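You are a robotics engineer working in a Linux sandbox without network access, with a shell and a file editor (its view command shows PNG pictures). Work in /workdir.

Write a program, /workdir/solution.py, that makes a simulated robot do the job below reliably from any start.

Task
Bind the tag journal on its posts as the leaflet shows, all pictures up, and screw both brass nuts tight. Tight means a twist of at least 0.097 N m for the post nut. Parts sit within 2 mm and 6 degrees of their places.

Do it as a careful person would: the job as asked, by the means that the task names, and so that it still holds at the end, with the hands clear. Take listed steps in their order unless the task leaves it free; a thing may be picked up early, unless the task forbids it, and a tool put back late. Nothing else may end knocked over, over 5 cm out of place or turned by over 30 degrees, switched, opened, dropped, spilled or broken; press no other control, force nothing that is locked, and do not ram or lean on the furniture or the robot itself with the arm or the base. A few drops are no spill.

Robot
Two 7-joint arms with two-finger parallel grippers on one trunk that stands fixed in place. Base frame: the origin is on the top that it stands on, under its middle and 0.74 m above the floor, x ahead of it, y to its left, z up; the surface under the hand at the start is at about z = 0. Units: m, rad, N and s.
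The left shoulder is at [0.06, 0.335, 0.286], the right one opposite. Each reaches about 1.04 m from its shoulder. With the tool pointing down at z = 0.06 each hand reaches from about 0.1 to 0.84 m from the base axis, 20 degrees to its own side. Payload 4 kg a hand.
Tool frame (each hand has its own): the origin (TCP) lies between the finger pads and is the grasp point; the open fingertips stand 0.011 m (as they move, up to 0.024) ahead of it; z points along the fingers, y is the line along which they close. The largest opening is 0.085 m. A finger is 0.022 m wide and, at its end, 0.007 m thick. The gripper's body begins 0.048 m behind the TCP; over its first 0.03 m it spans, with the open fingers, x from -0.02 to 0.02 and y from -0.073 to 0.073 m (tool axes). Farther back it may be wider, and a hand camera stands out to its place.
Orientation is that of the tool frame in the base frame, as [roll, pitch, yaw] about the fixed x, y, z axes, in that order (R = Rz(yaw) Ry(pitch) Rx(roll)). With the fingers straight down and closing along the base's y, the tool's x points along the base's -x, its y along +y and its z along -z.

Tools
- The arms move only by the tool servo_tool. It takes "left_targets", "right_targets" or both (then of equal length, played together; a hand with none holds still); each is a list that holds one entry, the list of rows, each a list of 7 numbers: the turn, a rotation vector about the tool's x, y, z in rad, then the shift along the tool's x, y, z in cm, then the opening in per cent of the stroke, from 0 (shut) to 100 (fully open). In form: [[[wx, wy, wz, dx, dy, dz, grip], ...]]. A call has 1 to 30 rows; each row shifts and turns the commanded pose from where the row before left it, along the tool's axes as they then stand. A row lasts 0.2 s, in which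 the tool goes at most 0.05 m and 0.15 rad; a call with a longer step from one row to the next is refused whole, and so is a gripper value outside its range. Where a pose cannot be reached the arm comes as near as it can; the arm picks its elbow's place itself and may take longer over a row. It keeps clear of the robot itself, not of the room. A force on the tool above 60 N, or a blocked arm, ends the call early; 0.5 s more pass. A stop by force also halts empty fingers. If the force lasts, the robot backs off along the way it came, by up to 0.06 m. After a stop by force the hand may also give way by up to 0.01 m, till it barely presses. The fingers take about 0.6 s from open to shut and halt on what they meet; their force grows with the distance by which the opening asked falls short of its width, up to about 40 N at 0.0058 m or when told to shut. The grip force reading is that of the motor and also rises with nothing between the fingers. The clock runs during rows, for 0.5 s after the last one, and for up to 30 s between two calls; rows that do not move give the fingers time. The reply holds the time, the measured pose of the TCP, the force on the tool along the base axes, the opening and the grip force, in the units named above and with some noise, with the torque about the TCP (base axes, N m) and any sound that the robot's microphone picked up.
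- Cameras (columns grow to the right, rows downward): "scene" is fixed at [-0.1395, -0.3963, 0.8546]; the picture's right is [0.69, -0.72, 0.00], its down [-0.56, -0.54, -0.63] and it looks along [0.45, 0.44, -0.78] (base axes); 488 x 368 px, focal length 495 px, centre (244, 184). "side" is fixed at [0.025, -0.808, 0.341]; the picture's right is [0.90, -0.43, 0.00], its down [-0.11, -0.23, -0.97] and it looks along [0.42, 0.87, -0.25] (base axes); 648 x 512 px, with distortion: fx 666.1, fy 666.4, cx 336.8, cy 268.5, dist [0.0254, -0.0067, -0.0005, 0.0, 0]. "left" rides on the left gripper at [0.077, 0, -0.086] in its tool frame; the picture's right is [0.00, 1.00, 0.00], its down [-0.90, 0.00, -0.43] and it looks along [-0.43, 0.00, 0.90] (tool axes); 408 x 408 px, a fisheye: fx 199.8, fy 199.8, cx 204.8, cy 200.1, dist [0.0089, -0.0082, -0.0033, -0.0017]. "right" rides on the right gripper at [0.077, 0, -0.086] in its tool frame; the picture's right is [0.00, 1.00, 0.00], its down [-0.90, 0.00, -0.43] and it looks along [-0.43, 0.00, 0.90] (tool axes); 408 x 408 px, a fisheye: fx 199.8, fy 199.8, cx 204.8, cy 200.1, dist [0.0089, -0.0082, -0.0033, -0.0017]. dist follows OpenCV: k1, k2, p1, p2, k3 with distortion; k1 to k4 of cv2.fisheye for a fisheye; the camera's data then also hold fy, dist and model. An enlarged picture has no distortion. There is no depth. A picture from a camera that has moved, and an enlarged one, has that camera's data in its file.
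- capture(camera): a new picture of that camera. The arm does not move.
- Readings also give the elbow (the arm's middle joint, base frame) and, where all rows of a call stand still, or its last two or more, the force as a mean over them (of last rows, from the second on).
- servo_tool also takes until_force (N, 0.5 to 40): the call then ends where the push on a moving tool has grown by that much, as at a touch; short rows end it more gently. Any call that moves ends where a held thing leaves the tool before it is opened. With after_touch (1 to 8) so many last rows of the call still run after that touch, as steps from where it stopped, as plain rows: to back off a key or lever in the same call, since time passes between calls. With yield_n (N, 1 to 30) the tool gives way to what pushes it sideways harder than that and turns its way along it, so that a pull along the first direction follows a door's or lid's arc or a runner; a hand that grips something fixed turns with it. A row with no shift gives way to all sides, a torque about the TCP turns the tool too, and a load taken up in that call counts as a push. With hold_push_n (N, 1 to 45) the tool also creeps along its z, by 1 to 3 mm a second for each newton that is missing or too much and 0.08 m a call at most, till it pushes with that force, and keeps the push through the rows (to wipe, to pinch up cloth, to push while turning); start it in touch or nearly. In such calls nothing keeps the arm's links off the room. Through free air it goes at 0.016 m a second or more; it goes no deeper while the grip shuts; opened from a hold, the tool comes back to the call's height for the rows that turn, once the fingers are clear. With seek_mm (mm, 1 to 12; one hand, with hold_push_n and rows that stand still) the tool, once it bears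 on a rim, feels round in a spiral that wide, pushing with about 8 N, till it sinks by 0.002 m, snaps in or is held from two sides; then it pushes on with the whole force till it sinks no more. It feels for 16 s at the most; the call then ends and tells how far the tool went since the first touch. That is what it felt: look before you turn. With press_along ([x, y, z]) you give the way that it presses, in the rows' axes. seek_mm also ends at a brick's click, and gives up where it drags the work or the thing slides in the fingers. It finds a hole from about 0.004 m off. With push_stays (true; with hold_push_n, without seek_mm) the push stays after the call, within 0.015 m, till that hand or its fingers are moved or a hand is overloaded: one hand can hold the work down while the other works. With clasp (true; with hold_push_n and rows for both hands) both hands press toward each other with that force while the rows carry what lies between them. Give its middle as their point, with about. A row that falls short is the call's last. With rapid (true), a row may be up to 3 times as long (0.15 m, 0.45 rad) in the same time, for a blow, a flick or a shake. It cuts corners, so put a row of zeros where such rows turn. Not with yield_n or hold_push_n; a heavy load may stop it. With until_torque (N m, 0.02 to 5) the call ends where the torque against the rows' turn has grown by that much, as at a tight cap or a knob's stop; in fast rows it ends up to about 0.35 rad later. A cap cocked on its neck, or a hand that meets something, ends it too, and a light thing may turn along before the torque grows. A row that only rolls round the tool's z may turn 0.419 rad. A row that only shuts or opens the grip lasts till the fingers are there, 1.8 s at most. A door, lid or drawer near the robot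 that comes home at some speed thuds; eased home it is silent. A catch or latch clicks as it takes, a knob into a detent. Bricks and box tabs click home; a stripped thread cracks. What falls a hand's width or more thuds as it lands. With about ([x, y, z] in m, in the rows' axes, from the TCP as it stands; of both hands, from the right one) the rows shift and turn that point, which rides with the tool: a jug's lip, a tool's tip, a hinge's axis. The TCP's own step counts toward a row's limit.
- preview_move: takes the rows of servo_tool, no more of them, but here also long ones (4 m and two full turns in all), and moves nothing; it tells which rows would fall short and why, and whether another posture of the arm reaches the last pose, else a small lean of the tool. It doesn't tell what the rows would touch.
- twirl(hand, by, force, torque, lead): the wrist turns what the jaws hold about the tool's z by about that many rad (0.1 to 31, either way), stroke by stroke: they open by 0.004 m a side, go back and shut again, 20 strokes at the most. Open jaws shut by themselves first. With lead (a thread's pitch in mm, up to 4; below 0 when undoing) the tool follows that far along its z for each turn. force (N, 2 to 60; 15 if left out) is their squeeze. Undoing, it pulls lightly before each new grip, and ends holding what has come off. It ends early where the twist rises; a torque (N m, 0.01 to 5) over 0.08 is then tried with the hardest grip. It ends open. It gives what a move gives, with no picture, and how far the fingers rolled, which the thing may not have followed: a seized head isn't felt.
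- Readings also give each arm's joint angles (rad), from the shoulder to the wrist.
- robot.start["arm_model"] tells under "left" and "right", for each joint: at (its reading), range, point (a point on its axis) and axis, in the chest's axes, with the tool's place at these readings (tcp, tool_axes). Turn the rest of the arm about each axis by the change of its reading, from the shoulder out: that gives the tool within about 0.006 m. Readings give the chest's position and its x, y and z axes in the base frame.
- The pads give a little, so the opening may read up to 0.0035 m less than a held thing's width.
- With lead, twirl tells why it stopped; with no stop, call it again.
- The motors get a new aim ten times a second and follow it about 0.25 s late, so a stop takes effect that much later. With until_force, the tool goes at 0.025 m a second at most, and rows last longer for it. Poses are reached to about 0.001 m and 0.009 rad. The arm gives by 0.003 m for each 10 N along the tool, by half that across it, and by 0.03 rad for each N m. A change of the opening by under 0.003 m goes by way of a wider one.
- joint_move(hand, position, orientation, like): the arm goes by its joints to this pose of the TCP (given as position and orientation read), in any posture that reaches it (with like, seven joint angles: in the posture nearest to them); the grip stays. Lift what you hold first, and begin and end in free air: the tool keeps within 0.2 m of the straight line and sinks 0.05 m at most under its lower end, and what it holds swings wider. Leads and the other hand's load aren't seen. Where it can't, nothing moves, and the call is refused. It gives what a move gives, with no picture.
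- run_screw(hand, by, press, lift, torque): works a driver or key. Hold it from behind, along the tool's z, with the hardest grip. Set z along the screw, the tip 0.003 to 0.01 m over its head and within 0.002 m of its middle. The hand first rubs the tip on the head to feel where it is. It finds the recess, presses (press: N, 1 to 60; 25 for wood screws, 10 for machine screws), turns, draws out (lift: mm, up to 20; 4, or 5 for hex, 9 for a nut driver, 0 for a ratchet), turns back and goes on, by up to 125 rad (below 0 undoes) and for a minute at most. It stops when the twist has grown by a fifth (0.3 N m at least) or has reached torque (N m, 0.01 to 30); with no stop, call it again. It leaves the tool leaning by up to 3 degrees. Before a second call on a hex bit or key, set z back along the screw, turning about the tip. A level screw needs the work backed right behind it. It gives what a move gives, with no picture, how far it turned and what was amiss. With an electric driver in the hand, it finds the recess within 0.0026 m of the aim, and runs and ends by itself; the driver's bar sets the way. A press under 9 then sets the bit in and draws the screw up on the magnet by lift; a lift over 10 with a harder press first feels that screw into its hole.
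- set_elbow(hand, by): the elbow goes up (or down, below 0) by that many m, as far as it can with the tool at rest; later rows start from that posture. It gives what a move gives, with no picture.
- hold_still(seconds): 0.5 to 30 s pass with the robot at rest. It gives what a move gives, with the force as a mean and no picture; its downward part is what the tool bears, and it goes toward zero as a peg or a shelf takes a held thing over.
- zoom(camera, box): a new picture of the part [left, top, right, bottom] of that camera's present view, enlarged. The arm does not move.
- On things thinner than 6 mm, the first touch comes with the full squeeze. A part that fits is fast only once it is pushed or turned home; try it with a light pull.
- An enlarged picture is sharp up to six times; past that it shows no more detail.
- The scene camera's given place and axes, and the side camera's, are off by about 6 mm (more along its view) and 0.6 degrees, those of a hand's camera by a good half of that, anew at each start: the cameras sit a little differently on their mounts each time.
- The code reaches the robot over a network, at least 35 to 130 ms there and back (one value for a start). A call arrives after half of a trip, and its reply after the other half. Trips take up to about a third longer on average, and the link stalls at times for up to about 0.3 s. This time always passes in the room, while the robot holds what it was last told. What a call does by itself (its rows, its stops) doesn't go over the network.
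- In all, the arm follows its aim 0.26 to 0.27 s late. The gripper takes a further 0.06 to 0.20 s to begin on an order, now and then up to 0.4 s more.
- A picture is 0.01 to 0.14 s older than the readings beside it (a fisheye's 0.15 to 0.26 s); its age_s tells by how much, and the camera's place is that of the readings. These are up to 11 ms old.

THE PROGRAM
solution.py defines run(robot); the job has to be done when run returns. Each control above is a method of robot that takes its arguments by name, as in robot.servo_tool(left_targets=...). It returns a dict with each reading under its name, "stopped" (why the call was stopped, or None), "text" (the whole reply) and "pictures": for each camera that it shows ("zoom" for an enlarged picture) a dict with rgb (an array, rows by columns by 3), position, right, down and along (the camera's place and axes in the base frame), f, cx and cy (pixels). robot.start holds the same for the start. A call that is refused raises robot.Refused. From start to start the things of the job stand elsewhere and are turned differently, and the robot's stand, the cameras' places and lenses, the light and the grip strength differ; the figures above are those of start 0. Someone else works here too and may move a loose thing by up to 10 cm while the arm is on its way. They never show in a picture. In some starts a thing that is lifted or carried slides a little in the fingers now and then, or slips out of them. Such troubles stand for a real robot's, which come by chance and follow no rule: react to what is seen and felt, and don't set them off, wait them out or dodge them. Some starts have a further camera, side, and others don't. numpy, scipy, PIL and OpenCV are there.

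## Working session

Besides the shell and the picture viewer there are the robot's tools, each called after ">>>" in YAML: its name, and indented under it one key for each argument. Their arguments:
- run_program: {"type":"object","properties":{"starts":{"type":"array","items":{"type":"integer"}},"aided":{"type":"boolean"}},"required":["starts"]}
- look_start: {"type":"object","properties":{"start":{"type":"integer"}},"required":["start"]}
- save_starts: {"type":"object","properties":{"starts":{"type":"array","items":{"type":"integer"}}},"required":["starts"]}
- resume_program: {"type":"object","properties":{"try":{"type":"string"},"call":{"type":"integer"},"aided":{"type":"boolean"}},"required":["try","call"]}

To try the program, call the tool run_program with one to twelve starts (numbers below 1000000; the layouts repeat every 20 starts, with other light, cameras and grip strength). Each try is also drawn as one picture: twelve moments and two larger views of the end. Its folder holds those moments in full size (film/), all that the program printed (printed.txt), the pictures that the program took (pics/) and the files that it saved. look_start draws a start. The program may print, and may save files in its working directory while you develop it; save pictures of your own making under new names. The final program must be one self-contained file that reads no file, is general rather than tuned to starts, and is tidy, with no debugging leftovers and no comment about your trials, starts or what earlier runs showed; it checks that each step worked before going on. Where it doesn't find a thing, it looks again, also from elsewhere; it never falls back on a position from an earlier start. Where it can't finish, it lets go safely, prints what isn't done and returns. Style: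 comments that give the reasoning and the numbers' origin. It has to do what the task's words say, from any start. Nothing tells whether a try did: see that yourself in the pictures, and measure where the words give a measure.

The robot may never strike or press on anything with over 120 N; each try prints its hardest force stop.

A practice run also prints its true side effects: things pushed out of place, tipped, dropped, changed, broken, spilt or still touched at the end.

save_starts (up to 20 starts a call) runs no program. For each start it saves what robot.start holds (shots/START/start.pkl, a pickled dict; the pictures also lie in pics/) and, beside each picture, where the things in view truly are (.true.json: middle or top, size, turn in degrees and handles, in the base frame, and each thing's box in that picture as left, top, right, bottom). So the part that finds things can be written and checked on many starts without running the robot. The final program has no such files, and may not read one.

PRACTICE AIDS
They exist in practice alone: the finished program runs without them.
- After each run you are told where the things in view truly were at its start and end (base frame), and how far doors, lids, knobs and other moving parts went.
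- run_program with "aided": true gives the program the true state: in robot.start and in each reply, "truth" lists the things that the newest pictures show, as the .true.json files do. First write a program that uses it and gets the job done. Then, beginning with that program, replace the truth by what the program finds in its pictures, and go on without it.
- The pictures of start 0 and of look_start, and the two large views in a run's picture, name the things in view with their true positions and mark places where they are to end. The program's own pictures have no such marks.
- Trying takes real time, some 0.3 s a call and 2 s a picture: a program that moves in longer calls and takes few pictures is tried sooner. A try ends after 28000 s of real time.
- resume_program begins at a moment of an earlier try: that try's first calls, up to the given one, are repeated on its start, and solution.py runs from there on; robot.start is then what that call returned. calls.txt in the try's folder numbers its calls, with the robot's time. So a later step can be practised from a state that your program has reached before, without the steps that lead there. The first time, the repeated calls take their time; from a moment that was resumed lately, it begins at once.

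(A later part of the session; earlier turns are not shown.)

>>> run_program:
  starts: [80,88,103,34,84,104,108,114,105,106,107,109]

```text
start 80: the program ran to its end; ended at 1574 s after 541 calls; force stops 0; side effects: none; picture: runs/033_start80/film.png
truly, at the start (base frame, m): page block middle [0.268, 0.195, 0.019], turned -89.0 degrees; spacer strip middle [0.268, -0.15, 0.018], turned -90.0 degrees; page block middle [0.388, 0.342, 0.019], turned -89.0 degrees; spacer strip middle [0.268, -0.196, 0.018], turned -90.0 degrees; page block middle [0.264, 0.338, 0.019], turned -89.0 degrees; spacer strip middle [0.268, -0.242, 0.018], turned -90.0 degrees; page block middle [0.392, 0.198, 0.019], turned -89.0 degrees; spacer strip middle [0.267, -0.288, 0.018], turned -90.0 degrees; front cover middle [0.39, -0.197, 0.018], turned -90.0 degrees; leather strip middle [0.267, -0.334, 0.018], turned -90.0 degrees; post nut middle [0.104, -0.124, 0.007], turned -103.0 degrees; post nut middle [0.211, -0.244, 0.015], turned 148.0 degrees; leaflet middle [0.599, 0.039, 0.133], turned -91.0 degrees; spacer board middle [0.328, -0.242, 0.008], turned -90.0 degrees; back cover middle [0.295, -0.005, 0.048], turned -90.0 degrees; binding jig middle [0.295, -0.005, 0.014], turned -90.0 degrees
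truly, at the end (base frame, m): page block middle [0.296, -0.009, 0.032], turned -90.0 degrees; spacer strip middle [0.296, 0.04, 0.034], turned -90.0 degrees; page block middle [0.296, -0.009, 0.039], turned -90.0 degrees; spacer strip middle [0.296, 0.04, 0.041], turned -90.0 degrees; page block middle [0.296, -0.009, 0.046], turned -90.0 degrees; spacer strip middle [0.296, 0.04, 0.048], turned -90.0 degrees; page block middle [0.296, -0.009, 0.053], turned -90.0 degrees; spacer strip middle [0.296, 0.04, 0.055], turned -90.0 degrees; front cover middle [0.296, -0.006, 0.058], turned -90.0 degrees; leather strip middle [0.296, 0.04, 0.061], turned -91.0 degrees; post nut middle [0.315, 0.04, 0.069], turned -34.0 degrees; post nut middle [0.278, 0.04, 0.069], turned -84.0 degrees; page board middle [0.328, 0.269, 0.008], turned -89.0 degrees; spacer board middle [0.328, -0.242, 0.008], turned -90.0 degrees
Trouble (screw on the first nut): the left arm stopped: stopped in row 28 (left hand): the held thing left the tool; the commanded pose is now the measured one
The journal is bound and both nuts are tight.

start 88: the program ran to its end; ended at 2200 s after 890 calls; force stops 0; side effects: none; picture: runs/033_start88/film.png
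truly, at the start (base frame, m): page block middle [0.266, 0.175, 0.019], turned -89.0 degrees; spacer strip middle [0.27, -0.168, 0.018], turned -90.0 degrees; page block middle [0.389, 0.32, 0.019], turned -89.0 degrees; spacer strip middle [0.27, -0.214, 0.018], turned -90.0 degrees; page block middle [0.265, 0.319, 0.019], turned -89.0 degrees; spacer strip middle [0.27, -0.26, 0.018], turned -90.0 degrees; page block middle [0.39, 0.176, 0.019], turned -89.0 degrees; spacer strip middle [0.27, -0.306, 0.018], turned -90.0 degrees; front cover middle [0.392, -0.215, 0.018], turned -90.0 degrees; leather strip middle [0.27, -0.352, 0.018], turned -90.0 degrees; post nut middle [0.49, -0.392, 0.007], turned 138.0 degrees; post nut middle [0.318, -0.469, 0.01], turned -34.0 degrees; leaflet middle [0.594, 0.054, 0.133], turned -89.0 degrees; page board middle [0.327, 0.248, 0.008], turned -89.0 degrees; back cover middle [0.295, -0.005, 0.048], turned -90.0 degrees; binding jig middle [0.295, -0.005, 0.014], turned -90.0 degrees
truly, at the end (base frame, m): page block middle [0.386, -0.004, 0.022], turned 3.0 degrees; spacer strip middle [0.339, -0.006, 0.039], turned 3.0 degrees; page block middle [0.388, -0.004, 0.029], turned 3.0 degrees; spacer strip middle [0.341, -0.006, 0.046], turned 3.0 degrees; page block middle [0.39, -0.003, 0.036], turned 3.0 degrees; spacer strip middle [0.344, -0.006, 0.052], turned 3.0 degrees; page block middle [0.392, -0.003, 0.042], turned 3.0 degrees; spacer strip middle [0.346, -0.005, 0.059], turned 3.0 degrees; front cover middle [0.39, -0.003, 0.048], turned 3.0 degrees; leather strip middle [0.348, -0.005, 0.065], turned 3.0 degrees; post nut middle [0.306, 0.041, 0.033], turned 50.0 degrees; post nut middle [0.349, 0.013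, 0.074], turned -131.0 degrees; spacer board middle [0.33, -0.26, 0.008], turned -90.0 degrees; page board middle [0.327, 0.248, 0.008], turned -89.0 degrees
Trouble (step 6, the blue page block): the blue page block did not go on the posts
Trouble (screw on the first nut): a post has no nut
Trouble (screw on the first nut): a post has no nut
Trouble (screw on the first nut): a post has no nut
Trouble (screw on the first nut): no loose nut was found within reach
Trouble (screw on the first nut): the right arm fell short of its goal
Trouble (screw on the first nut): a post has no nut
Trouble (screw on the first nut): a post has no nut
Trouble (screw on the first nut): a post has no nut
Not done: screw on the first nut; screw on the second nut; tighten the first nut again

start 103: the program ran to its end; ended at 1614 s after 535 calls; force stops 0; side effects: none; picture: runs/033_start103/film.png
truly, at the start (base frame, m): page block middle [0.221, 0.406, 0.019], turned -88.0 degrees; spacer strip middle [0.218, 0.044, 0.018], turned -93.0 degrees; page block middle [0.339, 0.555, 0.019], turned -88.0 degrees; spacer strip middle [0.216, -0.002, 0.018], turned -93.0 degrees; page block middle [0.215, 0.55, 0.019], turned -88.0 degrees; spacer strip middle [0.214, -0.048, 0.018], turned -93.0 degrees; page block middle [0.345, 0.411, 0.019], turned -88.0 degrees; spacer strip middle [0.212, -0.094, 0.018], turned -93.0 degrees; front cover middle [0.338, -0.009, 0.018], turned -93.0 degrees; leather strip middle [0.21, -0.14, 0.018], turned -93.0 degrees; post nut middle [0.412, 0.251, 0.007], turned -124.0 degrees; post nut middle [0.327, -0.227, 0.01], turned -11.0 degrees; spacer board middle [0.274, -0.051, 0.008], turned -93.0 degrees; page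 board middle [0.28, 0.481, 0.008], turned -88.0 degrees; back cover middle [0.245, 0.195, 0.048], turned -90.0 degrees; leaflet middle [0.553, 0.305, 0.133], turned -91.0 degrees
truly, at the end (base frame, m): page block middle [0.245, 0.19, 0.032], turned -87.0 degrees; spacer strip middle [0.242, 0.24, 0.041], turned -87.0 degrees; page block middle [0.245, 0.19, 0.039], turned -87.0 degrees; spacer strip middle [0.242, 0.24, 0.048], turned -88.0 degrees; page block middle [0.245, 0.19, 0.046], turned -87.0 degrees; spacer strip middle [0.242, 0.24, 0.055], turned -88.0 degrees; page block middle [0.245, 0.19, 0.053], turned -87.0 degrees; spacer strip middle [0.242, 0.24, 0.034], turned -87.0 degrees; front cover middle [0.244, 0.194, 0.058], turned -88.0 degrees; leather strip middle [0.242, 0.24, 0.061], turned -88.0 degrees; post nut middle [0.224, 0.239, 0.069], turned -158.0 degrees; post nut middle [0.261, 0.24, 0.069], turned 117.0 degrees; page board middle [0.28, 0.481, 0.008], turned -88.0 degrees; leaflet middle [0.553, 0.305, 0.133], turned -91.0 degrees; fabric ink pot middle [0.6, -0.565, 0.028], turned -100.0 degrees; printing block middle [0.58, -0.675, 0.013], turned -82.0 degrees
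Trouble (step 4, the yellow page block): the left arm stopped: stopped in row 22 (left hand): the held thing left the tool; the commanded pose is now the measur
The journal is bound and both nuts are tight.

start 34: the program ran to its end; ended at 1474 s after 504 calls; force stops 0; side effects: none; picture: runs/033_start34/film.png
truly, at the start (base frame, m): page block middle [0.27, 0.363, 0.019], turned -92.0 degrees; spacer strip middle [0.27, 0.032, 0.018], turned -90.0 degrees; page block middle [0.398, 0.503, 0.019], turned -92.0 degrees; spacer strip middle [0.27, -0.014, 0.018], turned -90.0 degrees; page block middle [0.274, 0.506, 0.019], turned -92.0 degrees; spacer strip middle [0.27, -0.06, 0.018], turned -90.0 degrees; page block middle [0.394, 0.359, 0.019], turned -92.0 degrees; spacer strip middle [0.27, -0.106, 0.018], turned -90.0 degrees; front cover middle [0.392, -0.015, 0.018], turned -90.0 degrees; leather strip middle [0.27, -0.152, 0.018], turned -90.0 degrees; post nut middle [0.215, -0.131, 0.015], turned 84.0 degrees; post nut middle [0.17, -0.184, 0.007], turned -22.0 degrees; spacer board middle [0.33, -0.06, 0.008], turned -90.0 degrees; back cover middle [0.295, 0.195, 0.048], turned -90.0 degrees; page board middle [0.334, 0.433, 0.008], turned -92.0 degrees; leaflet middle [0.592, 0.174, 0.133], turned -93.0 degrees
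truly, at the end (base frame, m): page block middle [0.292, 0.191, 0.032], turned -89.0 degrees; spacer strip middle [0.291, 0.241, 0.034], turned -89.0 degrees; page block middle [0.292, 0.191, 0.039], turned -89.0 degrees; spacer strip middle [0.292, 0.241, 0.055], turned -89.0 degrees; page block middle [0.293, 0.191, 0.046], turned -89.0 degrees; spacer strip middle [0.292, 0.241, 0.048], turned -89.0 degrees; page block middle [0.293, 0.192, 0.053], turned -89.0 degrees; spacer strip middle [0.292, 0.241, 0.041], turned -89.0 degrees; front cover middle [0.293, 0.195, 0.058], turned -89.0 degrees; leather strip middle [0.292, 0.241, 0.061], turned -89.0 degrees; post nut middle [0.273, 0.24, 0.069], turned -116.0 degrees; post nut middle [0.31, 0.241, 0.069], turned 178.0 degrees; page board middle [0.334, 0.433, 0.008], turned -92.0 degrees; fabric ink pot middle [0.65, -0.565, 0.028], turned -100.0 degrees; back cover middle [0.293, 0.195, 0.047], turned -89.0 degrees; binding jig middle [0.293, 0.195, 0.014], turned -89.0 degrees
Trouble (screw on the second nut): the left arm stopped: stopped in row 30 (left hand): the held thing left the tool; the commanded pose is now the measured one
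The journal is bound and both nuts are tight.

start 84: the program ran to its end; ended at 1451 s after 489 calls; force stops 0; side effects: none; picture: runs/033_start84/film.png
truly, at the start (base frame, m): page block middle [0.26, 0.157, 0.019], turned -88.0 degrees; spacer strip middle [0.268, -0.176, 0.018], turned -90.0 degrees; page block middle [0.38, 0.306, 0.019], turned -88.0 degrees; spacer strip middle [0.268, -0.222, 0.018], turned -90.0 degrees; page block middle [0.256, 0.301, 0.019], turned -88.0 degrees; spacer strip middle [0.268, -0.268, 0.018], turned -90.0 degrees; page block middle [0.384, 0.162, 0.019], turned -88.0 degrees; spacer strip middle [0.268, -0.314, 0.018], turned -90.0 degrees; front cover middle [0.39, -0.223, 0.018], turned -90.0 degrees; leather strip middle [0.268, -0.36, 0.018], turned -90.0 degrees; post nut middle [0.199, -0.359, 0.015], turned -2.0 degrees; post nut middle [0.38, -0.114, 0.007], turned -72.0 degrees; leaflet middle [0.601, 0.077, 0.133], turned -87.0 degrees; spacer board middle [0.328, -0.268, 0.008], turned -90.0 degrees; page board middle [0.32, 0.232, 0.008], turned -88.0 degrees; back cover middle [0.295, -0.005, 0.048], turned -90.0 degrees
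truly, at the end (base frame, m): page block middle [0.296, -0.008, 0.032], turned -91.0 degrees; spacer strip middle [0.296, 0.042, 0.034], turned -90.0 degrees; page block middle [0.297, -0.007, 0.039], turned -90.0 degrees; spacer strip middle [0.297, 0.042, 0.041], turned -91.0 degrees; page block middle [0.297, -0.007, 0.046], turned -90.0 degrees; spacer strip middle [0.296, 0.042, 0.055], turned -90.0 degrees; page block middle [0.296, -0.007, 0.053], turned -91.0 degrees; spacer strip middle [0.296, 0.042, 0.048], turned -90.0 degrees; front cover middle [0.296, -0.004, 0.058], turned -91.0 degrees; leather strip middle [0.296, 0.042, 0.061], turned -91.0 degrees; post nut middle [0.278, 0.042, 0.069], turned 0.0 degrees; post nut middle [0.315, 0.042, 0.069], turned -128.0 degrees; spacer board middle [0.328, -0.268, 0.008], turned -90.0 degrees; page board middle [0.32, 0.232, 0.008], turned -88.0 degrees
The journal is bound and both nuts are tight.

start 104: the program ran to its end; ended at 1430 s after 476 calls; force stops 0; side effects: none; picture: runs/033_start104/film.png
truly, at the start (base frame, m): page block middle [0.26, 0.157, 0.019], turned -88.0 degrees; spacer strip middle [0.268, -0.176, 0.018], turned -90.0 degrees; page block middle [0.38, 0.306, 0.019], turned -88.0 degrees; spacer strip middle [0.268, -0.222, 0.018], turned -90.0 degrees; page block middle [0.256, 0.301, 0.019], turned -88.0 degrees; spacer strip middle [0.268, -0.268, 0.018], turned -90.0 degrees; page block middle [0.384, 0.162, 0.019], turned -88.0 degrees; spacer strip middle [0.268, -0.314, 0.018], turned -90.0 degrees; front cover middle [0.39, -0.223, 0.018], turned -90.0 degrees; leather strip middle [0.268, -0.36, 0.018], turned -90.0 degrees;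 post nut middle [0.199, -0.359, 0.015], turned -2.0 degrees; post nut middle [0.38, -0.114, 0.007], turned -72.0 degrees; leaflet middle [0.601, 0.077, 0.133], turned -87.0 degrees; spacer board middle [0.328, -0.268, 0.008], turned -90.0 degrees; back cover middle [0.295, -0.005, 0.048], turned -90.0 degrees; binding jig middle [0.295, -0.005, 0.014], turned -90.0 degrees
truly, at the end (base frame, m): page block middle [0.295, -0.009, 0.032], turned -90.0 degrees; spacer strip middle [0.295, 0.041, 0.034], turned -90.0 degrees; page block middle [0.295, -0.009, 0.039], turned -90.0 degrees; spacer strip middle [0.295, 0.041, 0.041], turned -90.0 degrees; page block middle [0.295, -0.009, 0.046], turned -90.0 degrees; spacer strip middle [0.295, 0.041, 0.048], turned -90.0 degrees; page block middle [0.295, -0.009, 0.053], turned -90.0 degrees; spacer strip middle [0.295, 0.041, 0.055], turned -90.0 degrees; front cover middle [0.295, -0.005, 0.058], turned -90.0 degrees; leather strip middle [0.295, 0.041, 0.061], turned -90.0 degrees; post nut middle [0.276, 0.04, 0.069], turned 6.0 degrees; post nut middle [0.313, 0.04, 0.069], turned -116.0 degrees; spacer board middle [0.328, -0.268, 0.008], turned -90.0 degrees; page board middle [0.32, 0.232, 0.008], turned -88.0 degrees
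The journal is bound and both nuts are tight.

start 108: the program ran to its end; ended at 1601 s after 536 calls; force stops 0; side effects: none; picture: runs/033_start108/film.png
truly, at the start (base frame, m): page block middle [0.266, 0.175, 0.019], turned -89.0 degrees; spacer strip middle [0.27, -0.168, 0.018], turned -90.0 degrees; page block middle [0.389, 0.32, 0.019], turned -89.0 degrees; spacer strip middle [0.27, -0.214, 0.018], turned -90.0 degrees; page block middle [0.265, 0.319, 0.019], turned -89.0 degrees; spacer strip middle [0.27, -0.26, 0.018], turned -90.0 degrees; page block middle [0.39, 0.176, 0.019], turned -89.0 degrees; spacer strip middle [0.27, -0.306, 0.018], turned -90.0 degrees; front cover middle [0.392, -0.215, 0.018], turned -90.0 degrees; leather strip middle [0.27, -0.352, 0.018], turned -90.0 degrees; post nut middle [0.49, -0.392, 0.007], turned 138.0 degrees; post nut middle [0.318, -0.469, 0.01], turned -34.0 degrees; leaflet middle [0.594, 0.054, 0.133], turned -89.0 degrees; spacer board middle [0.33, -0.26, 0.008], turned -90.0 degrees; page board middle [0.327, 0.248, 0.008], turned -89.0 degrees; back cover middle [0.295, -0.005, 0.048], turned -90.0 degrees
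truly, at the end (base frame, m): page block middle [0.298, -0.007, 0.032], turned -90.0 degrees; spacer strip middle [0.298, 0.042, 0.034], turned -90.0 degrees; page block middle [0.298, -0.007, 0.039], turned -90.0 degrees; spacer strip middle [0.298, 0.042, 0.048], turned -91.0 degrees; page block middle [0.297, -0.007, 0.046], turned -91.0 degrees; spacer strip middle [0.298, 0.042, 0.041], turned -91.0 degrees; page block middle [0.297, -0.007, 0.053], turned -91.0 degrees; spacer strip middle [0.298, 0.042, 0.055], turned -91.0 degrees; front cover middle [0.297, -0.004, 0.058], turned -91.0 degrees; leather strip middle [0.298, 0.042, 0.061], turned -91.0 degrees; post nut middle [0.279, 0.042, 0.069], turned 123.0 degrees; post nut middle [0.316, 0.042, 0.069], turned 125.0 degrees; spacer board middle [0.33, -0.26, 0.008], turned -90.0 degrees; page board middle [0.327, 0.248, 0.008], turned -89.0 degrees
Trouble (screw on the second nut): no loose nut was found within reach
The journal is bound and both nuts are tight.

start 114: the program ran to its end; ended at 847 s after 355 calls; force stops 0; side effects: none; picture: runs/033_start114/film.png
truly, at the start (base frame, m): page block middle [0.27, 0.363, 0.019], turned -92.0 degrees; spacer strip middle [0.27, 0.032, 0.018], turned -90.0 degrees; page block middle [0.398, 0.503, 0.019], turned -92.0 degrees; spacer strip middle [0.27, -0.014, 0.018], turned -90.0 degrees; page block middle [0.274, 0.507, 0.019], turned -92.0 degrees; spacer strip middle [0.27, -0.06, 0.018], turned -90.0 degrees; page block middle [0.394, 0.359, 0.019], turned -92.0 degrees; spacer strip middle [0.27, -0.106, 0.018], turned -90.0 degrees; front cover middle [0.392, -0.015, 0.018], turned -90.0 degrees;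 leather strip middle [0.27, -0.152, 0.018], turned -90.0 degrees; post nut middle [0.215, -0.131, 0.015], turned 84.0 degrees; post nut middle [0.17, -0.184, 0.007], turned -22.0 degrees; spacer board middle [0.33, -0.06, 0.008], turned -90.0 degrees; back cover middle [0.295, 0.195, 0.048], turned -90.0 degrees; leaflet middle [0.592, 0.174, 0.133], turned -93.0 degrees; page board middle [0.334, 0.433, 0.008], turned -92.0 degrees
truly, at the end (base frame, m): page block middle [0.265, 0.389, 0.017], turned -105.0 degrees; spacer strip middle [0.27, 0.032, 0.018], turned -90.0 degrees; page block middle [0.363, 0.51, 0.019], turned -93.0 degrees; spacer strip middle [0.27, -0.014, 0.018], turned -90.0 degrees; page block middle [0.239, 0.517, 0.019], turned -93.0 degrees; spacer strip middle [0.27, -0.06, 0.018], turned -90.0 degrees; page block middle [0.356, 0.364, 0.019], turned -96.0 degrees; spacer strip middle [0.27, -0.106, 0.018], turned -90.0 degrees; front cover middle [0.392, -0.015, 0.018], turned -90.0 degrees; leather strip middle [0.27, -0.152, 0.018], turned -90.0 degrees; post nut middle [0.215, -0.131, 0.015], turned 84.0 degrees; post nut middle [0.17, -0.184, 0.007], turned -22.0 degrees; page board middle [0.299, 0.442, 0.008], turned -93.0 degrees; fabric ink pot middle [0.65, -0.565, 0.028], turned -100.0 degrees; back cover middle [0.295, 0.195, 0.048], turned -90.0 degrees; binding jig middle [0.295, 0.195, 0.014], turned -90.0 degrees
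Trouble (step 2, the pink page block): the fingers missed
Trouble (step 2, the pink page block): the fingers missed
Trouble (step 2, the pink page block): the fingers missed
Trouble (step 2, the pink page block): the fingers missed
Trouble (step 2, the pink page block): the fingers missed
Trouble (step 2, the pink page block): the fingers missed
Trouble (step 2, the pink page block): the fingers missed
Trouble (step 2, the pink page block): the fingers missed
Not done: step 2, the pink page block; step 3, the spacer strip; step 4, the yellow page block; step 5, the spacer strip; step 6, the blue page block; step 7, t

start 105: the program ran to its end; ended at 1729 s after 590 calls; force stops 0; side effects: none; picture: runs/033_start105/film.png
truly, at the start (base frame, m): page block middle [0.262, 0.275, 0.019], turned -91.0 degrees; spacer strip middle [0.27, -0.068, 0.018], turned -90.0 degrees; page block middle [0.389, 0.417, 0.019], turned -91.0 degrees; spacer strip middle [0.27, -0.114, 0.018], turned -90.0 degrees; page block middle [0.265, 0.419, 0.019], turned -91.0 degrees; spacer strip middle [0.27, -0.16, 0.018], turned -90.0 degrees; page block middle [0.386, 0.273, 0.019], turned -91.0 degrees; spacer strip middle [0.27, -0.206, 0.018], turned -90.0 degrees; front cover middle [0.392, -0.115, 0.018], turned -90.0 degrees; leather strip middle [0.27, -0.252, 0.018], turned -90.0 degrees; post nut middle [0.192, -0.258, 0.007], turned -97.0 degrees; post nut middle [0.359, -0.247, 0.015], turned 157.0 degrees; leaflet middle [0.596, 0.163, 0.133], turned -90.0 degrees; page board middle [0.326, 0.347, 0.008], turned -91.0 degrees; spacer board middle [0.33, -0.16, 0.008], turned -90.0 degrees; back cover middle [0.295, 0.095, 0.048], turned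 -90.0 degrees
truly, at the end (base frame, m): page block middle [0.295, 0.091, 0.032], turned -90.0 degrees; spacer strip middle [0.295, 0.14, 0.034], turned -90.0 degrees; page block middle [0.295, 0.091, 0.039], turned -90.0 degrees; spacer strip middle [0.295, 0.14, 0.048], turned -90.0 degrees; page block middle [0.295, 0.091, 0.046], turned -90.0 degrees; spacer strip middle [0.295, 0.14, 0.041], turned -90.0 degrees; page block middle [0.295, 0.091, 0.053], turned -90.0 degrees; spacer strip middle [0.295, 0.14, 0.055], turned -90.0 degrees; front cover middle [0.295, 0.094, 0.058], turned -90.0 degrees; leather strip middle [0.295, 0.141, 0.061], turned -91.0 degrees; post nut middle [0.277, 0.14, 0.069], turned -23.0 degrees; post nut middle [0.314, 0.14, 0.069], turned -74.0 degrees; page board middle [0.326, 0.347, 0.008], turned -91.0 degrees
Trouble (step 10, the front cover): the front cover did not go on the posts
Trouble (step 11, the leather strip): the left arm stopped: stopped in row 24 (left hand): the held thing left the tool; the commanded pose is now the measured 
The journal is bound and both nuts are tight.

start 106: the program ran to its end; ended at 1364 s after 446 calls; force stops 0; side effects: none; picture: runs/033_start106/film.png
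truly, at the start (base frame, m): page block middle [0.266, 0.291, 0.019], turned -89.0 degrees; spacer strip middle [0.271, -0.073, 0.018], turned -91.0 degrees; page block middle [0.389, 0.436, 0.019], turned -89.0 degrees; spacer strip middle [0.271, -0.119, 0.018], turned -91.0 degrees; page block middle [0.265, 0.435, 0.019], turned -89.0 degrees; spacer strip middle [0.27, -0.165, 0.018], turned -91.0 degrees; page block middle [0.39, 0.292, 0.019], turned -89.0 degrees; spacer strip middle [0.27, -0.211, 0.018], turned -91.0 degrees; front cover middle [0.393, -0.122, 0.018], turned -91.0 degrees; leather strip middle [0.269, -0.257, 0.018], turned -91.0 degrees; post nut middle [0.202, 0.12, 0.007], turned 62.0 degrees; post nut middle [0.213, -0.284, 0.015], turned -179.0 degrees; spacer board middle [0.33, -0.166, 0.008], turned -91.0 degrees; page board middle [0.327, 0.364, 0.008], turned -89.0 degrees; leaflet middle [0.601, 0.113, 0.133], turned -91.0 degrees; back cover middle [0.295, 0.095, 0.048], turned -90.0 degrees
truly, at the end (base frame, m): page block middle [0.295, 0.092, 0.032], turned -90.0 degrees; spacer strip middle [0.295, 0.142, 0.041], turned -90.0 degrees; page block middle [0.295, 0.092, 0.039], turned -90.0 degrees; spacer strip middle [0.295, 0.142, 0.055], turned -90.0 degrees; page block middle [0.295, 0.093, 0.046], turned -90.0 degrees; spacer strip middle [0.295, 0.142, 0.034], turned -90.0 degrees; page block middle [0.295, 0.092, 0.053], turned -90.0 degrees; spacer strip middle [0.295, 0.142, 0.048], turned -90.0 degrees; front cover middle [0.295, 0.096, 0.058], turned -90.0 degrees; leather strip middle [0.295, 0.142, 0.061], turned -90.0 degrees; post nut middle [0.277, 0.142, 0.069], turned -145.0 degrees; post nut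 middle [0.314, 0.142, 0.069], turned -67.0 degrees; page board middle [0.327, 0.364, 0.008], turned -89.0 degrees
The journal is bound and both nuts are tight.

start 107: the program ran to its end; ended at 1525 s after 508 calls; force stops 0; side effects: none; picture: runs/033_start107/film.png
truly, at the start (base frame, m): page block middle [0.222, 0.261, 0.019], turned -90.0 degrees; spacer strip middle [0.217, -0.044, 0.018], turned -91.0 degrees; page block middle [0.346, 0.404, 0.019], turned -90.0 degrees; spacer strip middle [0.216, -0.09, 0.018], turned -91.0 degrees; page block middle [0.223, 0.405, 0.019], turned -90.0 degrees; spacer strip middle [0.216, -0.136, 0.018], turned -91.0 degrees; page block middle [0.346, 0.26, 0.019], turned -90.0 degrees; spacer strip middle [0.215, -0.182, 0.018], turned -91.0 degrees; front cover middle [0.338, -0.092, 0.018], turned -91.0 degrees; leather strip middle [0.215, -0.228, 0.018], turned -91.0 degrees; post nut middle [0.136, 0.036, 0.007], turned 117.0 degrees; post nut middle [0.389, -0.035, 0.015], turned 90.0 degrees; leaflet middle [0.554, 0.126, 0.133], turned -91.0 degrees; spacer board middle [0.276, -0.137, 0.008], turned -91.0 degrees; back cover middle [0.245, 0.095, 0.048], turned -90.0 degrees; binding jig middle [0.245, 0.095, 0.014], turned -90.0 degrees
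truly, at the end (base frame, m): page block middle [0.246, 0.092, 0.032], turned -90.0 degrees; spacer strip middle [0.246, 0.141, 0.041], turned -90.0 degrees; page block middle [0.246, 0.092, 0.039], turned -90.0 degrees; spacer strip middle [0.246, 0.141, 0.034], turned -90.0 degrees; page block middle [0.247, 0.092, 0.046], turned -90.0 degrees; spacer strip middle [0.247, 0.142, 0.048], turned -90.0 degrees; page block middle [0.247, 0.092, 0.053], turned -90.0 degrees; spacer strip middle [0.247, 0.142, 0.055], turned -90.0 degrees; front cover middle [0.247, 0.096, 0.058], turned -90.0 degrees; leather strip middle [0.246, 0.142, 0.061], turned -91.0 degrees; post nut middle [0.228, 0.142, 0.069], turned -141.0 degrees; post nut middle [0.265, 0.141, 0.069], turned -171.0 degrees; page board middle [0.284, 0.333, 0.008], turned -90.0 degrees; fabric ink pot middle [0.6, -0.665, 0.028], turned -100.0 degrees
Trouble (step 5, the spacer strip): the left arm stopped: stopped in row 11 (left hand): the held thing left the tool; the commanded pose is now the measured on
Trouble (step 6, the blue page block): the right arm stopped: stopped in row 10 (right hand): the held thing left the tool; the commanded pose is now the measur
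The journal is bound and both nuts are tight.

start 109: the program ran to its end; ended at 1369 s after 458 calls; force stops 0; side effects: none; picture: runs/033_start109/film.png
truly, at the start (base frame, m): page block middle [0.222, 0.188, 0.019], turned -86.0 degrees; spacer strip middle [0.225, -0.169, 0.018], turned -93.0 degrees; page block middle [0.336, 0.34, 0.019], turned -86.0 degrees; spacer strip middle [0.223, -0.215, 0.018], turned -93.0 degrees; page block middle [0.213, 0.332, 0.019], turned -86.0 degrees; spacer strip middle [0.221, -0.26, 0.018], turned -93.0 degrees; page block middle [0.346, 0.197, 0.019], turned -86.0 degrees; spacer strip middle [0.219, -0.306, 0.018], turned -93.0 degrees; front cover middle [0.345, -0.221, 0.018], turned -93.0 degrees; leather strip middle [0.217, -0.352, 0.018], turned -93.0 degrees; post nut middle [0.406, 0.011, 0.007], turned 58.0 degrees; post nut middle [0.396, -0.297, 0.015], turned 50.0 degrees; leaflet middle [0.537, -0.077, 0.133], turned -90.0 degrees; spacer board middle [0.281, -0.263, 0.008], turned -93.0 degrees; back cover middle [0.245, -0.005, 0.048], turned -90.0 degrees; page board middle [0.279, 0.265, 0.008], turned -86.0 degrees
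truly, at the end (base frame, m): page block middle [0.248, -0.009, 0.032], turned -91.0 degrees; spacer strip middle [0.249, 0.04, 0.034], turned -91.0 degrees; page block middle [0.248, -0.009, 0.039], turned -91.0 degrees; spacer strip middle [0.249, 0.04, 0.041], turned -91.0 degrees; page block middle [0.248, -0.009, 0.046], turned -91.0 degrees; spacer strip middle [0.249, 0.041, 0.048], turned -91.0 degrees; page block middle [0.248, -0.009, 0.053], turned -91.0 degrees; spacer strip middle [0.249, 0.041, 0.055], turned -91.0 degrees; front cover middle [0.248, -0.005, 0.058], turned -92.0 degrees; leather strip middle [0.249, 0.041, 0.061], turned -92.0 degrees; post nut middle [0.268, 0.04, 0.069], turned 119.0 degrees; post nut middle [0.231, 0.041, 0.069], turned -177.0 degrees; page board middle [0.279, 0.265, 0.008], turned -86.0 degrees; spacer board middle [0.281, -0.263, 0.008], turned -93.0 degrees
The journal is bound and both nuts are tight.
```

```bash
cd /workdir/runs; head -60 033_start114/debug.txt | cut -c1-260
```

```text
    right [] stop=None at [203.5, 207.7, 127.5] aim-err [0.7, 1.4, -1.5] goal [202.8, 206.3, 129.0] F [-0.15 -0.03  0.15] gap 0.0852
calibrate right 7 0.97 [-2.0, -2.9, 8.9, 6.8, 3.9, -3.4] [294.7, 148.3, 29.4] rpy [0.0, 0.0, 90.1]
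calibrate left 6 0.99 [2.8, 0.3, -14.3, -1.0, -0.6, 2.9] [295.2, 149.3, 28.7] rpy [0.0, 0.0, 90.0]
    left [] stop=None at [381.8, 480.4, 339.2] aim-err [1.8, 0.4, -0.8] goal [380.0, 480.0, 340.0] F [ 0.03 -0.11 -0.24] gap 0.0852
    right [] stop=None at [413.5, -71.6, 248.7] aim-err [-1.2, -1.6, -1.3] goal [414.7, -70.0, 250.0] F [ 0.02 -0.03 -0.07] gap 0.0852
survey () leaflet [491.8, 179.3, -0.0] rpy [0.0, 0.0, -2.9]
-- pink page block False 137.1
  fit#25+1 left pink p q=0.99 [271.8, 412.6, 19.6] rpy [0.1, -0.1, -91.7] | d [0.6, 1.4, 0.6] rpy [0.1, -0.1, -1.7]
  fit#26+2 left pink p q=0.99 [271.7, 412.7, 19.5] rpy [0.3, -0.2, -91.7] | d [-0.1, -0.1, -0.1] rpy [0.2, -0.1, 0.0]
    left [('until_force', 5)] stop=None at [273.2, 411.7, 47.1] aim-err [1.6, -0.1, 0.1] goal [271.6, 411.8, 47.0] F [-0.8  0.6  0.3] gap 0.0662
    left [('until_force', 3)] stop=None at [271.6, 411.9, 32.9] aim-err [0.0, 0.7, 0.8] goal [271.6, 411.2, 32.1] F [1.5 0.3 0.3] gap 0.0662
    gap asked 0.0000 got 0.0 F [-0.1   0.22  0.28] at [272.1, 412.7, 36.3] aim-err [0.5, 0.9, 1.3]
    gap asked 0.0660 got 0.0659 F [ 0.22 -0.13  0.19] at [272.4, 412.8, 36.0] aim-err [0.8, 1.0, 1.0]
Trouble (step 2, the pink page block): the fingers missed
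    right [] stop=None at [367.2, -19.6, 249.9] aim-err [2.5, 0.4, -0.1] goal [364.7, -20.0, 250.0] F [ 0.   -0.12  0.15] gap 0.0852
    right [] stop=None at [362.7, -211.6, 250.8] aim-err [-2.0, -1.6, 0.8] goal [364.7, -210.0, 250.0] F [-0.25 -0.01  0.1 ] gap 0.0852
survey (1,) leaflet [491.8, 179.3, -0.0] rpy [0.0, 0.0, -2.9]
-- pink page block True 215.4
  fit#40 pink page block NO COLOUR at [294.7, 240.3, 33.4] rpy [0.0, 0.0, -89.9]
  fit#41+1 right endpap q=0.97 [294.4, 240.0, 29.4] rpy [-0.0, -0.0, -89.9] | d [0.3, -0.3, 0.0] rpy [-0.0, -0.0, 0.0]
  fit#42+1 left pink p q=0.99 [267.3, 415.1, 19.4] rpy [0.0, -0.0, -81.8] | d [0.1, -1.0, 0.4] rpy [0.0, -0.0, 0.7]
  fit#43+2 left pink p q=0.99 [267.4, 415.1, 19.5] rpy [0.1, -0.1, -81.8] | d [-0.0, 0.1, 0.1] rpy [0.1, -0.1, 0.0]
    left [('until_force', 5)] stop=None at [266.7, 413.4, 48.4] aim-err [-0.8, -0.8, 1.4] goal [267.5, 414.2, 47.0] F [ 0.1 -0.6 -0.1] gap 0.066
    left [('until_force', 3)] stop=None at [267.3, 412.8, 32.7] aim-err [-0.3, -0.8, 0.5] goal [267.6, 413.6, 32.2] F [ 0.4  0.2 -0.3] gap 0.066
    left [] stop=3 (left hand): the held thing left the tool at [266.1, 414.3, 35.2] aim-err [-1.4, 0.1, 0.2] goal [267.5, 414.2, 35.0] F [-0.01  0.14  0.6 ] gap 0.0
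    gap asked 0.0000 got 0.0 F [-0.01  0.14  0.6 ] at [266.1, 414.3, 35.2] aim-err [-1.4, 0.1, 0.2]
    gap asked 0.0660 got 0.0662 F [ 0.26 -0.14  1.24] at [266.5, 414.2, 34.6] aim-err [-1.0, -0.0, -0.4]
Trouble (step 2, the pink page block): the fingers missed
    left [] stop=None at [363.0, 271.6, 249.7] aim-err [-1.7, 1.6, -0.3] goal [364.7, 270.0, 250.0] F [0.01 0.06 0.11] gap 0.0852
    right [] stop=None at [367.2, 70.6, 251.6] aim-err [2.5, 0.6, 1.6] goal [364.7, 70.0, 250.0] F [-0.28  0.08  0.01] gap 0.0852
survey (2,) leaflet [491.8, 179.3, -0.0] rpy [0.0, 0.0, -2.9]
-- pink page block True 306.5
  fit#57 pink page block NO COLOUR at [294.4, 240.0, 33.4] rpy [0.0, 0.0, -89.9]
  fit#58+1 right endpap q=0.97 [294.5, 240.3, 29.3] rpy [-0.0, -0.0, -90.0] | d [-0.3, 0.1, -0.1] rpy [-0.0, -0.0, -0.0]
  fit#59+1 left pink p q=1.00 [251.9, 417.3, 19.6] rpy [0.0, -0.0, -59.2] | d [0.8, -0.5, 0.6] rpy [0.0, -0.0, 0.8]
  fit#60+2 left pink p q=1.00 [252.1, 417.2, 19.5] rpy [-0.1, -0.2, -59.2] | d [0.1, 0.1, -0.0] rpy [-0.1, -0.1, -0.0]
    left [('until_force', 5)] stop=None at [257.7, 408.8, 47.1] aim-err [0.0, 0.9, -0.5] goal [257.7, 407.8, 47.7] F [-0.5 -0.5  0.7] gap 0.0663
    left [('until_force', 3)] stop=None at [257.6, 407.9, 32.0] aim-err [0.4, -0.7, -0.8] goal [257.3, 408.6, 32.9] F [-0.1 -0.8  0.7] gap 0.0663
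    left [] stop=3 (left hand): the held thing left the tool at [256.6, 407.4, 39.0] aim-err [0.0, 0.0, 0.0] goal [257.7, 407.8, 35.7] F [-1.38 -0.79  5.36] gap 0.0
    gap asked 0.0000 got 0.0 F [-1.38 -0.79  5.36] at [256.6, 407.4, 39.0] aim-err [0.0, 0.0, 0.0]
    gap asked 0.0660 got 0.0664 F [ 0.03 -0.04  0.56] at [256.6, 407.3, 38.7] aim-err [0.0, -0.1, -0.3]
Trouble (step 2, the pink page block): the fingers missed
survey (3,) leaflet [491.8, 179.3, -0.0] rpy [0.0, 0.0, -2.9]
-- pink page block True 398.3
  fit#74 pink page block NO COLOUR at [294.5, 240.3, 33.4] rpy [0.0, 0.0, -90.0]
  fit#75+1 right endpap q=0.98 [294.6, 240.1, 29.4] rpy [-0.0, -0.0, -89.9] | d [0.2, 0.1, 0.0] rpy [-0.0, -0.0, 0.0]
  fit#76+1 left pink p q=0.99 [280.4, 430.5, 19.4] rpy [-0.0, 0.0, -71.9] | d [-2.9, -2.9, 0.4] rpy [-0.0, 0.0, 3.1]
  fit#77+2 left pink p q=0.99 [280.4, 430.5, 19.3] rpy [-0.0, -0.1, -71.9] | d [-0.0, 0.0, -0.1] rpy [-0.0, -0.1, -0.0]
    left [('until_force', 5)] stop=None at [282.0, 426.7, 45.1] aim-err [0.1, 0.9, 0.1] goal [282.0, 425.8, 45.0] F [-0.6  0.6 -0.1] gap 0.0663
    left [('until_force', 3)] stop=None at [282.7, 426.4, 30.5] aim-err [0.8, 0.6, 0.4] goal [282.0, 425.8, 30.1] F [0.4 0.5 0. ] gap 0.0663
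    left [] stop=None at [280.9, 426.3, 34.5] aim-err [-1.0, 0.5, 1.5] goal [282.0, 425.8, 33.0] F [-1.18  0.01  4.5 ] gap 0.0003
    gap asked 0.0000 got 0.0003 F [-1.18  0.01  4.5 ] at [280.9, 426.3, 34.5] aim-err [-1.0, 0.5, 1.5]
    left [] stop=None at [280.8, 426.3, 34.8] aim-err [-1.1, 0.5, 1.8] goal [282.0, 425.8, 33.0] F [-0.03  0.17  0.31] gap 0.0662
    gap asked 0.0660 got 0.0662 F [-0.03  0.17  0.31] at [280.8, 426.3, 34.8] aim-err [-1.1, 0.5, 1.8]
Trouble (step 2, the pink page block): the fingers missed
    right [] stop=None at [366.3, 169.7, 251.2] aim-err [1.6, -0.3, 1.2] goal [364.7, 170.0, 250.0] F [-0.08 -0.17  0.33] gap 0.0852
    right [] stop=None at [363.4, -211.6, 249.8] aim-err [-1.3, -1.6, -0.2] goal [364.7, -210.0, 250.0] F [-0.24 -0.1  -0.21] gap 0.0852
    right [] stop=None at [363.2, -398.8, 250.7] aim-err [-1.5, 1.2, 0.7] goal [364.7, -400.0, 250.0] F [0.15 0.07 0.16] gap 0.0852
survey (4,) leaflet [491.8, 179.3, -0.0] rpy [0.0, 0.0, -2.9]
-- pink page block True 485.8
```

View /workdir/runs/033_start114/film.png

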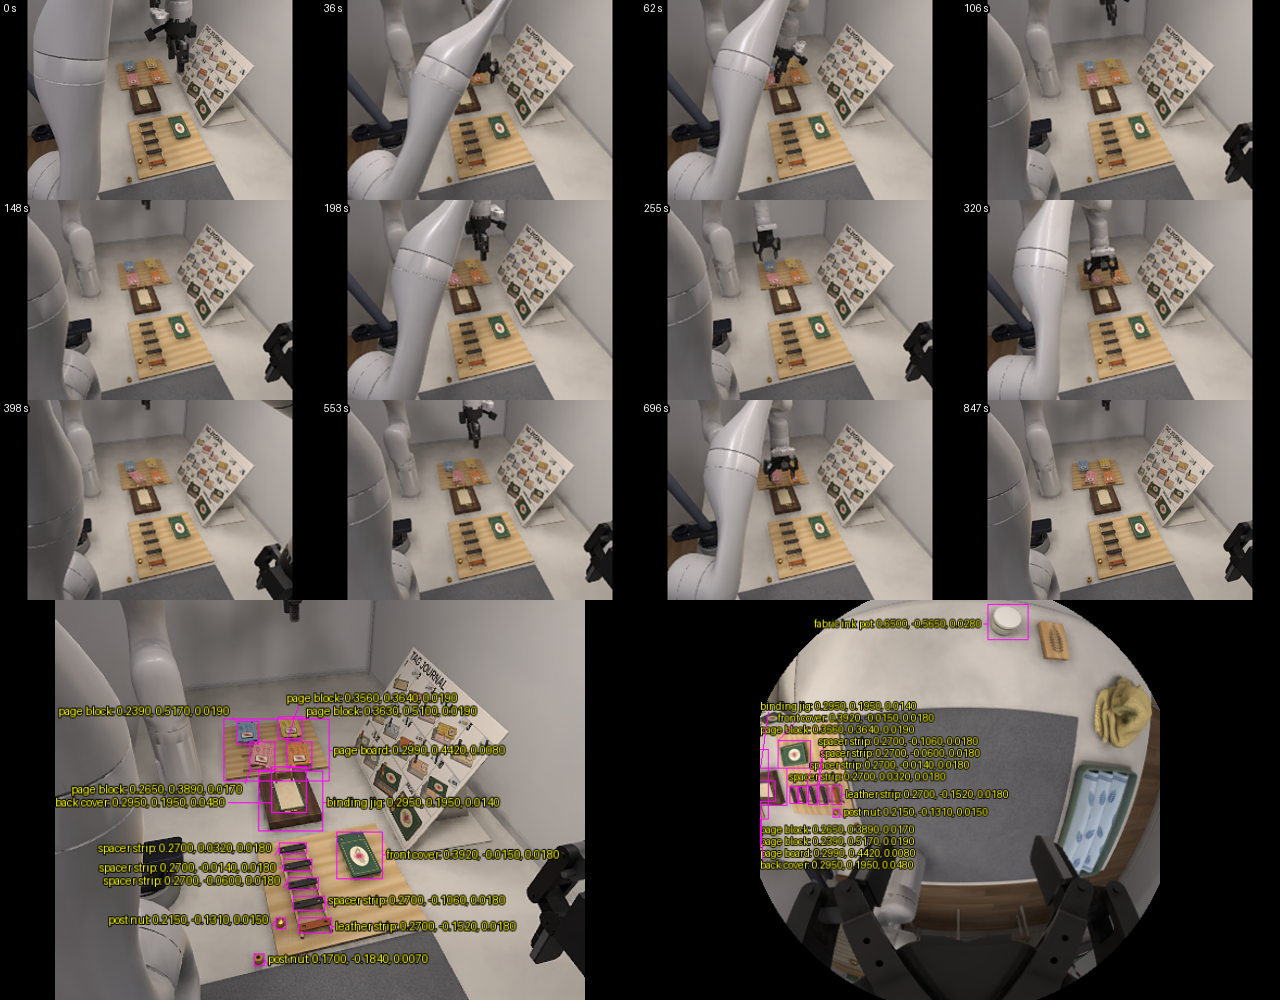

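```bash
cd /workdir/runs; grep -h "^calibrate" 03[0-3]*/debug.txt | awk '{print $2,$7,$13}' | tr -d '[],' | sort -k2 -n | awk '{printf "%s:%s/%s ", substr($1,1,1),$2,$3}'; echo; sed -n '60,140p' 033_start114/debug.txt | grep -E "gap asked 0.0000|fit#.*pink|until_force', 3" | cut -c1-220; grep -A12 "^-- pink" 033_start34/debug.txt | cut -c1-220; ls 033_start114/film; sed -n 1,5p 033_start114/calls.txt | cut -c1-200
```

```text
l:-14.3/28.7 r:-9.7/29.1 l:-6.9/27.8 l:-6.9/28.4 l:-6.9/29.1 r:-6.7/29.5 l:-6.6/28.2 r:-6.6/29.8 r:-6.2/28.8 r:-5.9/29.7 r:-5.5/29.8 l:-4.6/28.1 r:-4.6/29.6 l:-4.5/27.8 r:-4.5/29.6 r:-4.3/29.5 l:-4.1/28.4 l:-3.5/28.0 r:-3.4/29.6 r:-3.4/30.8 r:-3.0/30.0 r:-2.9/29.0 r:-2.5/29.6 l:-2.1/28.2 r:-1.9/29.2 r:-1.7/29.8 r:-1.6/29.0 r:-1.5/29.3 l:-1.3/29.6 l:-0.9/29.3 l:-0.8/28.1 r:-0.8/28.7 r:-0.7/29.8 r:-0.7/29.9 r:-0.5/29.2 l:-0.1/27.9 l:-0.1/29.4 l:-0.0/28.2 l:0.1/28.5 l:0.1/29.1 l:0.2/28.0 l:0.2/28.9 l:0.2/29.0 r:0.2/29.0 l:0.4/28.1 l:0.6/28.0 r:0.7/29.0 r:0.8/28.8 r:0.8/29.7 l:0.9/28.3 l:0.9/28.7 l:1.0/27.6 r:1.0/29.7 l:1.2/28.8 r:1.4/30.4 r:1.5/29.5 l:2.1/28.7 r:2.1/29.5 r:2.4/29.3 l:2.6/28.7 l:2.7/28.7 l:3.0/27.3 l:3.0/28.3 l:3.3/29.2 r:3.3/29.0 r:3.3/30.0 r:3.4/29.6 l:3.8/28.3 l:4.1/28.4 l:4.6/28.8 r:4.7/30.3 l:4.8/28.4 l:4.8/28.4 r:5.0/29.4 l:5.3/27.7 l:5.6/28.1 l:5.6/29.0 r:5.6/30.2 r:6.5/29.5 l:6.7/27.8 l:6.8/28.2 r:7.0/29.2 l:7.6/27.7 r:8.6/29.7 r:8.8/29.7 r:8.9/29.2 r:8.9/29.4 r:9.2/29.4 
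  fit#91 pink page block NO COLOUR at [294.6, 240.1, 33.4] rpy [0.0, 0.0, -89.9]
  fit#93+1 left pink p q=0.51 [312.8, 432.4, 13.5] rpy [-0.2, 0.3, -98.9] | d [0.3, -0.0, -5.5] rpy [-0.2, 0.3, -1.4]
  fit#94+1 left pink p q=0.99 [314.3, 432.4, 17.3] rpy [-13.2, -0.2, -99.2] | d [0.0, 1.5, -1.7] rpy [-13.2, -0.2, -1.7]
  fit#95+2 left pink p q=0.99 [314.3, 432.5, 17.3] rpy [-13.2, -0.2, -99.2] | d [-0.1, -0.1, 0.0] rpy [0.0, -0.1, 0.0]
    left [('until_force', 3)] stop=None at [315.8, 426.5, 28.2] aim-err [-0.1, -0.7, 0.3] goal [315.9, 427.2, 27.9] F [ 0.8 -0.4 -0.2] gap 0.0664
    gap asked 0.0000 got 0.0 F [ 2.14 -0.15  6.92] at [319.0, 426.8, 34.7] aim-err [2.4, -0.3, 4.0]
  fit#109 pink page block NO COLOUR at [294.4, 240.0, 33.4] rpy [0.0, 0.0, -89.9]
  fit#111+1 left pink p q=0.53 [308.8, 432.7, 13.7] rpy [-0.2, 0.3, -100.4] | d [-0.5, 0.9, -5.3] rpy [-0.2, 0.3, -2.9]
  fit#112+1 left pink p q=0.99 [310.3, 432.7, 17.6] rpy [-13.3, -0.2, -100.7] | d [-0.6, 2.3, -1.4] rpy [-13.3, -0.2, -3.2]
  fit#113+2 left pink p q=0.98 [310.1, 432.5, 17.6] rpy [-13.4, -0.4, -100.6] | d [0.2, -0.1, -0.1] rpy [-0.1, -0.2, -0.0]
    left [('until_force', 3)] stop=8 (left hand): TOUCH at [311.3, 426.6, 27.8] aim-err [-0.3, -0.7, 0.0] goal [311.7, 427.2, 28.1] F [-0.4  0.2  0.9] gap 0.0658
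    gap asked 0.0000 got 0.0 F [-0.14  0.43  5.52] at [312.5, 426.8, 33.8] aim-err [0.2, -0.4, 3.2]
  fit#127 pink page block NO COLOUR at [294.4, 240.3, 33.4] rpy [0.0, 0.0, -89.9]
  fit#129+1 left pink p q=0.50 [298.2, 433.9, 13.9] rpy [-0.3, 0.3, -101.5] | d [0.3, -7.3, -5.1] rpy [-0.3, 0.3, 3.5]
  fit#130+1 left pink p q=0.98 [299.9, 434.0, 17.3] rpy [-13.0, -0.2, -101.8] | d [-0.2, -5.8, -1.7] rpy [-13.0, -0.2, 3.2]
  fit#131+2 left pink p q=0.98 [299.8, 434.0, 17.3] rpy [-13.0, -0.2, -101.8] | d [-0.0, -0.1, 0.1] rpy [0.0, -0.0, 0.0]
    left [('until_force', 3)] stop=None at [300.4, 429.0, 27.6] aim-err [-0.8, 0.3, -0.3] goal [301.2, 428.7, 27.9] F [-0.7 -0.7  0.3] gap 0.0666
    gap asked 0.0000 got 0.0 F [1.38 0.26 7.89] at [302.2, 428.7, 34.2] aim-err [0.0, 0.0, 0.0]
  fit#145 pink page block NO COLOUR at [294.5, 240.2, 33.4] rpy [0.0, 0.0, -90.0]
  fit#147+1 left pink p q=0.52 [290.4, 434.3, 13.9] rpy [-0.3, 0.3, -104.7] | d [-0.2, -2.4, -5.1] rpy [-0.3, 0.3, 0.3]
  fit#148+1 left pink p q=0.99 [292.0, 434.2, 17.2] rpy [-12.8, -0.2, -105.0] | d [-0.5, -0.9, -1.8] rpy [-12.8, -0.2, -0.0]
  fit#149+2 left pink p q=0.99 [291.9, 434.0, 17.2] rpy [-12.7, -0.1, -105.0] | d [0.2, -0.0, -0.0] rpy [0.1, 0.1, 0.1]
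    left [('until_force', 3)] stop=8 (left hand): TOUCH at [293.2, 430.0, 27.5] aim-err [0.3, 1.4, -0.0] goal [292.9, 428.6, 27.8] F [ 0.1 -0.4  0. ] gap 0.0664
    gap asked 0.0000 got 0.0 F [ 1.13 -0.28  4.87] at [294.8, 429.7, 33.2] aim-err [1.3, 1.3, 2.8]
-- pink page block False 134.6
  fit#25+1 left pink p q=0.93 [270.9, 413.5, 20.5] rpy [-0.0, -0.1, -91.4] | d [-0.8, 2.6, 1.5] rpy [-0.0, -0.1, -1.4]
  fit#26+2 left pink p q=0.89 [270.9, 413.2, 20.4] rpy [-0.0, -0.1, -91.4] | d [0.3, 0.0, -0.1] rpy [0.0, -0.0, -0.0]
    left [('until_force', 5)] stop=None at [271.4, 411.4, 48.2] aim-err [0.5, -0.8, 0.2] goal [270.9, 412.2, 48.0] F [ 1.  -0.1  0.5] gap 0.0663
    left [('until_force', 3)] stop=None at [270.8, 411.3, 33.5] aim-err [-0.1, -0.3, 0.4] goal [270.9, 411.6, 33.1] F [ 0.2  0.5 -0.2] gap 0.0663
    gap asked 0.0000 got 0.0541 F [0.11 0.1  0.15] at [271.0, 412.4, 36.1] aim-err [0.1, 0.2, 0.1]
    picked t=168.1 cost 0.63 [270.9, 412.2, 36.0] rpy [180.0, -11.6, -91.4] grip force 27.8
  jig#28 score 0.73 d [-3.2, 1.1, 0.1] rpy [-0.0, -0.0, 0.1]
  fit#28+1 left pink p q=0.97 [293.7, 241.2, 84.6] rpy [-0.0, -0.3, -89.5] | d [0.1, -0.1, 0.2] rpy [-0.1, -0.1, 0.5]
    left [('until_force', 3)] stop=8 (left hand): TOUCH at [294.1, 240.7, 87.7] aim-err [-0.2, 0.2, 0.0] goal [294.3, 240.4, 47.9] F [-0.4 -1.2 -0.1] gap 0.0541
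    wiggle [0.0, -1.8, 0.0] -> [294.2, 240.9, 86.0] F [ 0.   0.2 -0.7]
    left [('until_force', 3)] stop=5 (left hand): TOUCH at [294.5, 240.7, 79.9] aim-err [0.2, 0.2, 0.0] goal [294.3, 240.4, 47.9] F [-1.1  0.6  0.7] gap 0.0541
    wiggle [1.9, -0.7, 0.0] -> [294.2, 240.9, 78.3] F [ 0.2 -0.6  0.7]
00_0s.png
01_36s.png
02_62s.png
03_106s.png
04_148s.png
05_198s.png
06_255s.png
07_320s.png
08_398s.png
09_553s.png
10_696s.png
11_847s.png
1 2.3 s servo_tool
2 4.5 s servo_tool
3 11.2 s servo_tool
4 15.1 s servo_tool
5 21.8 s servo_tool
```

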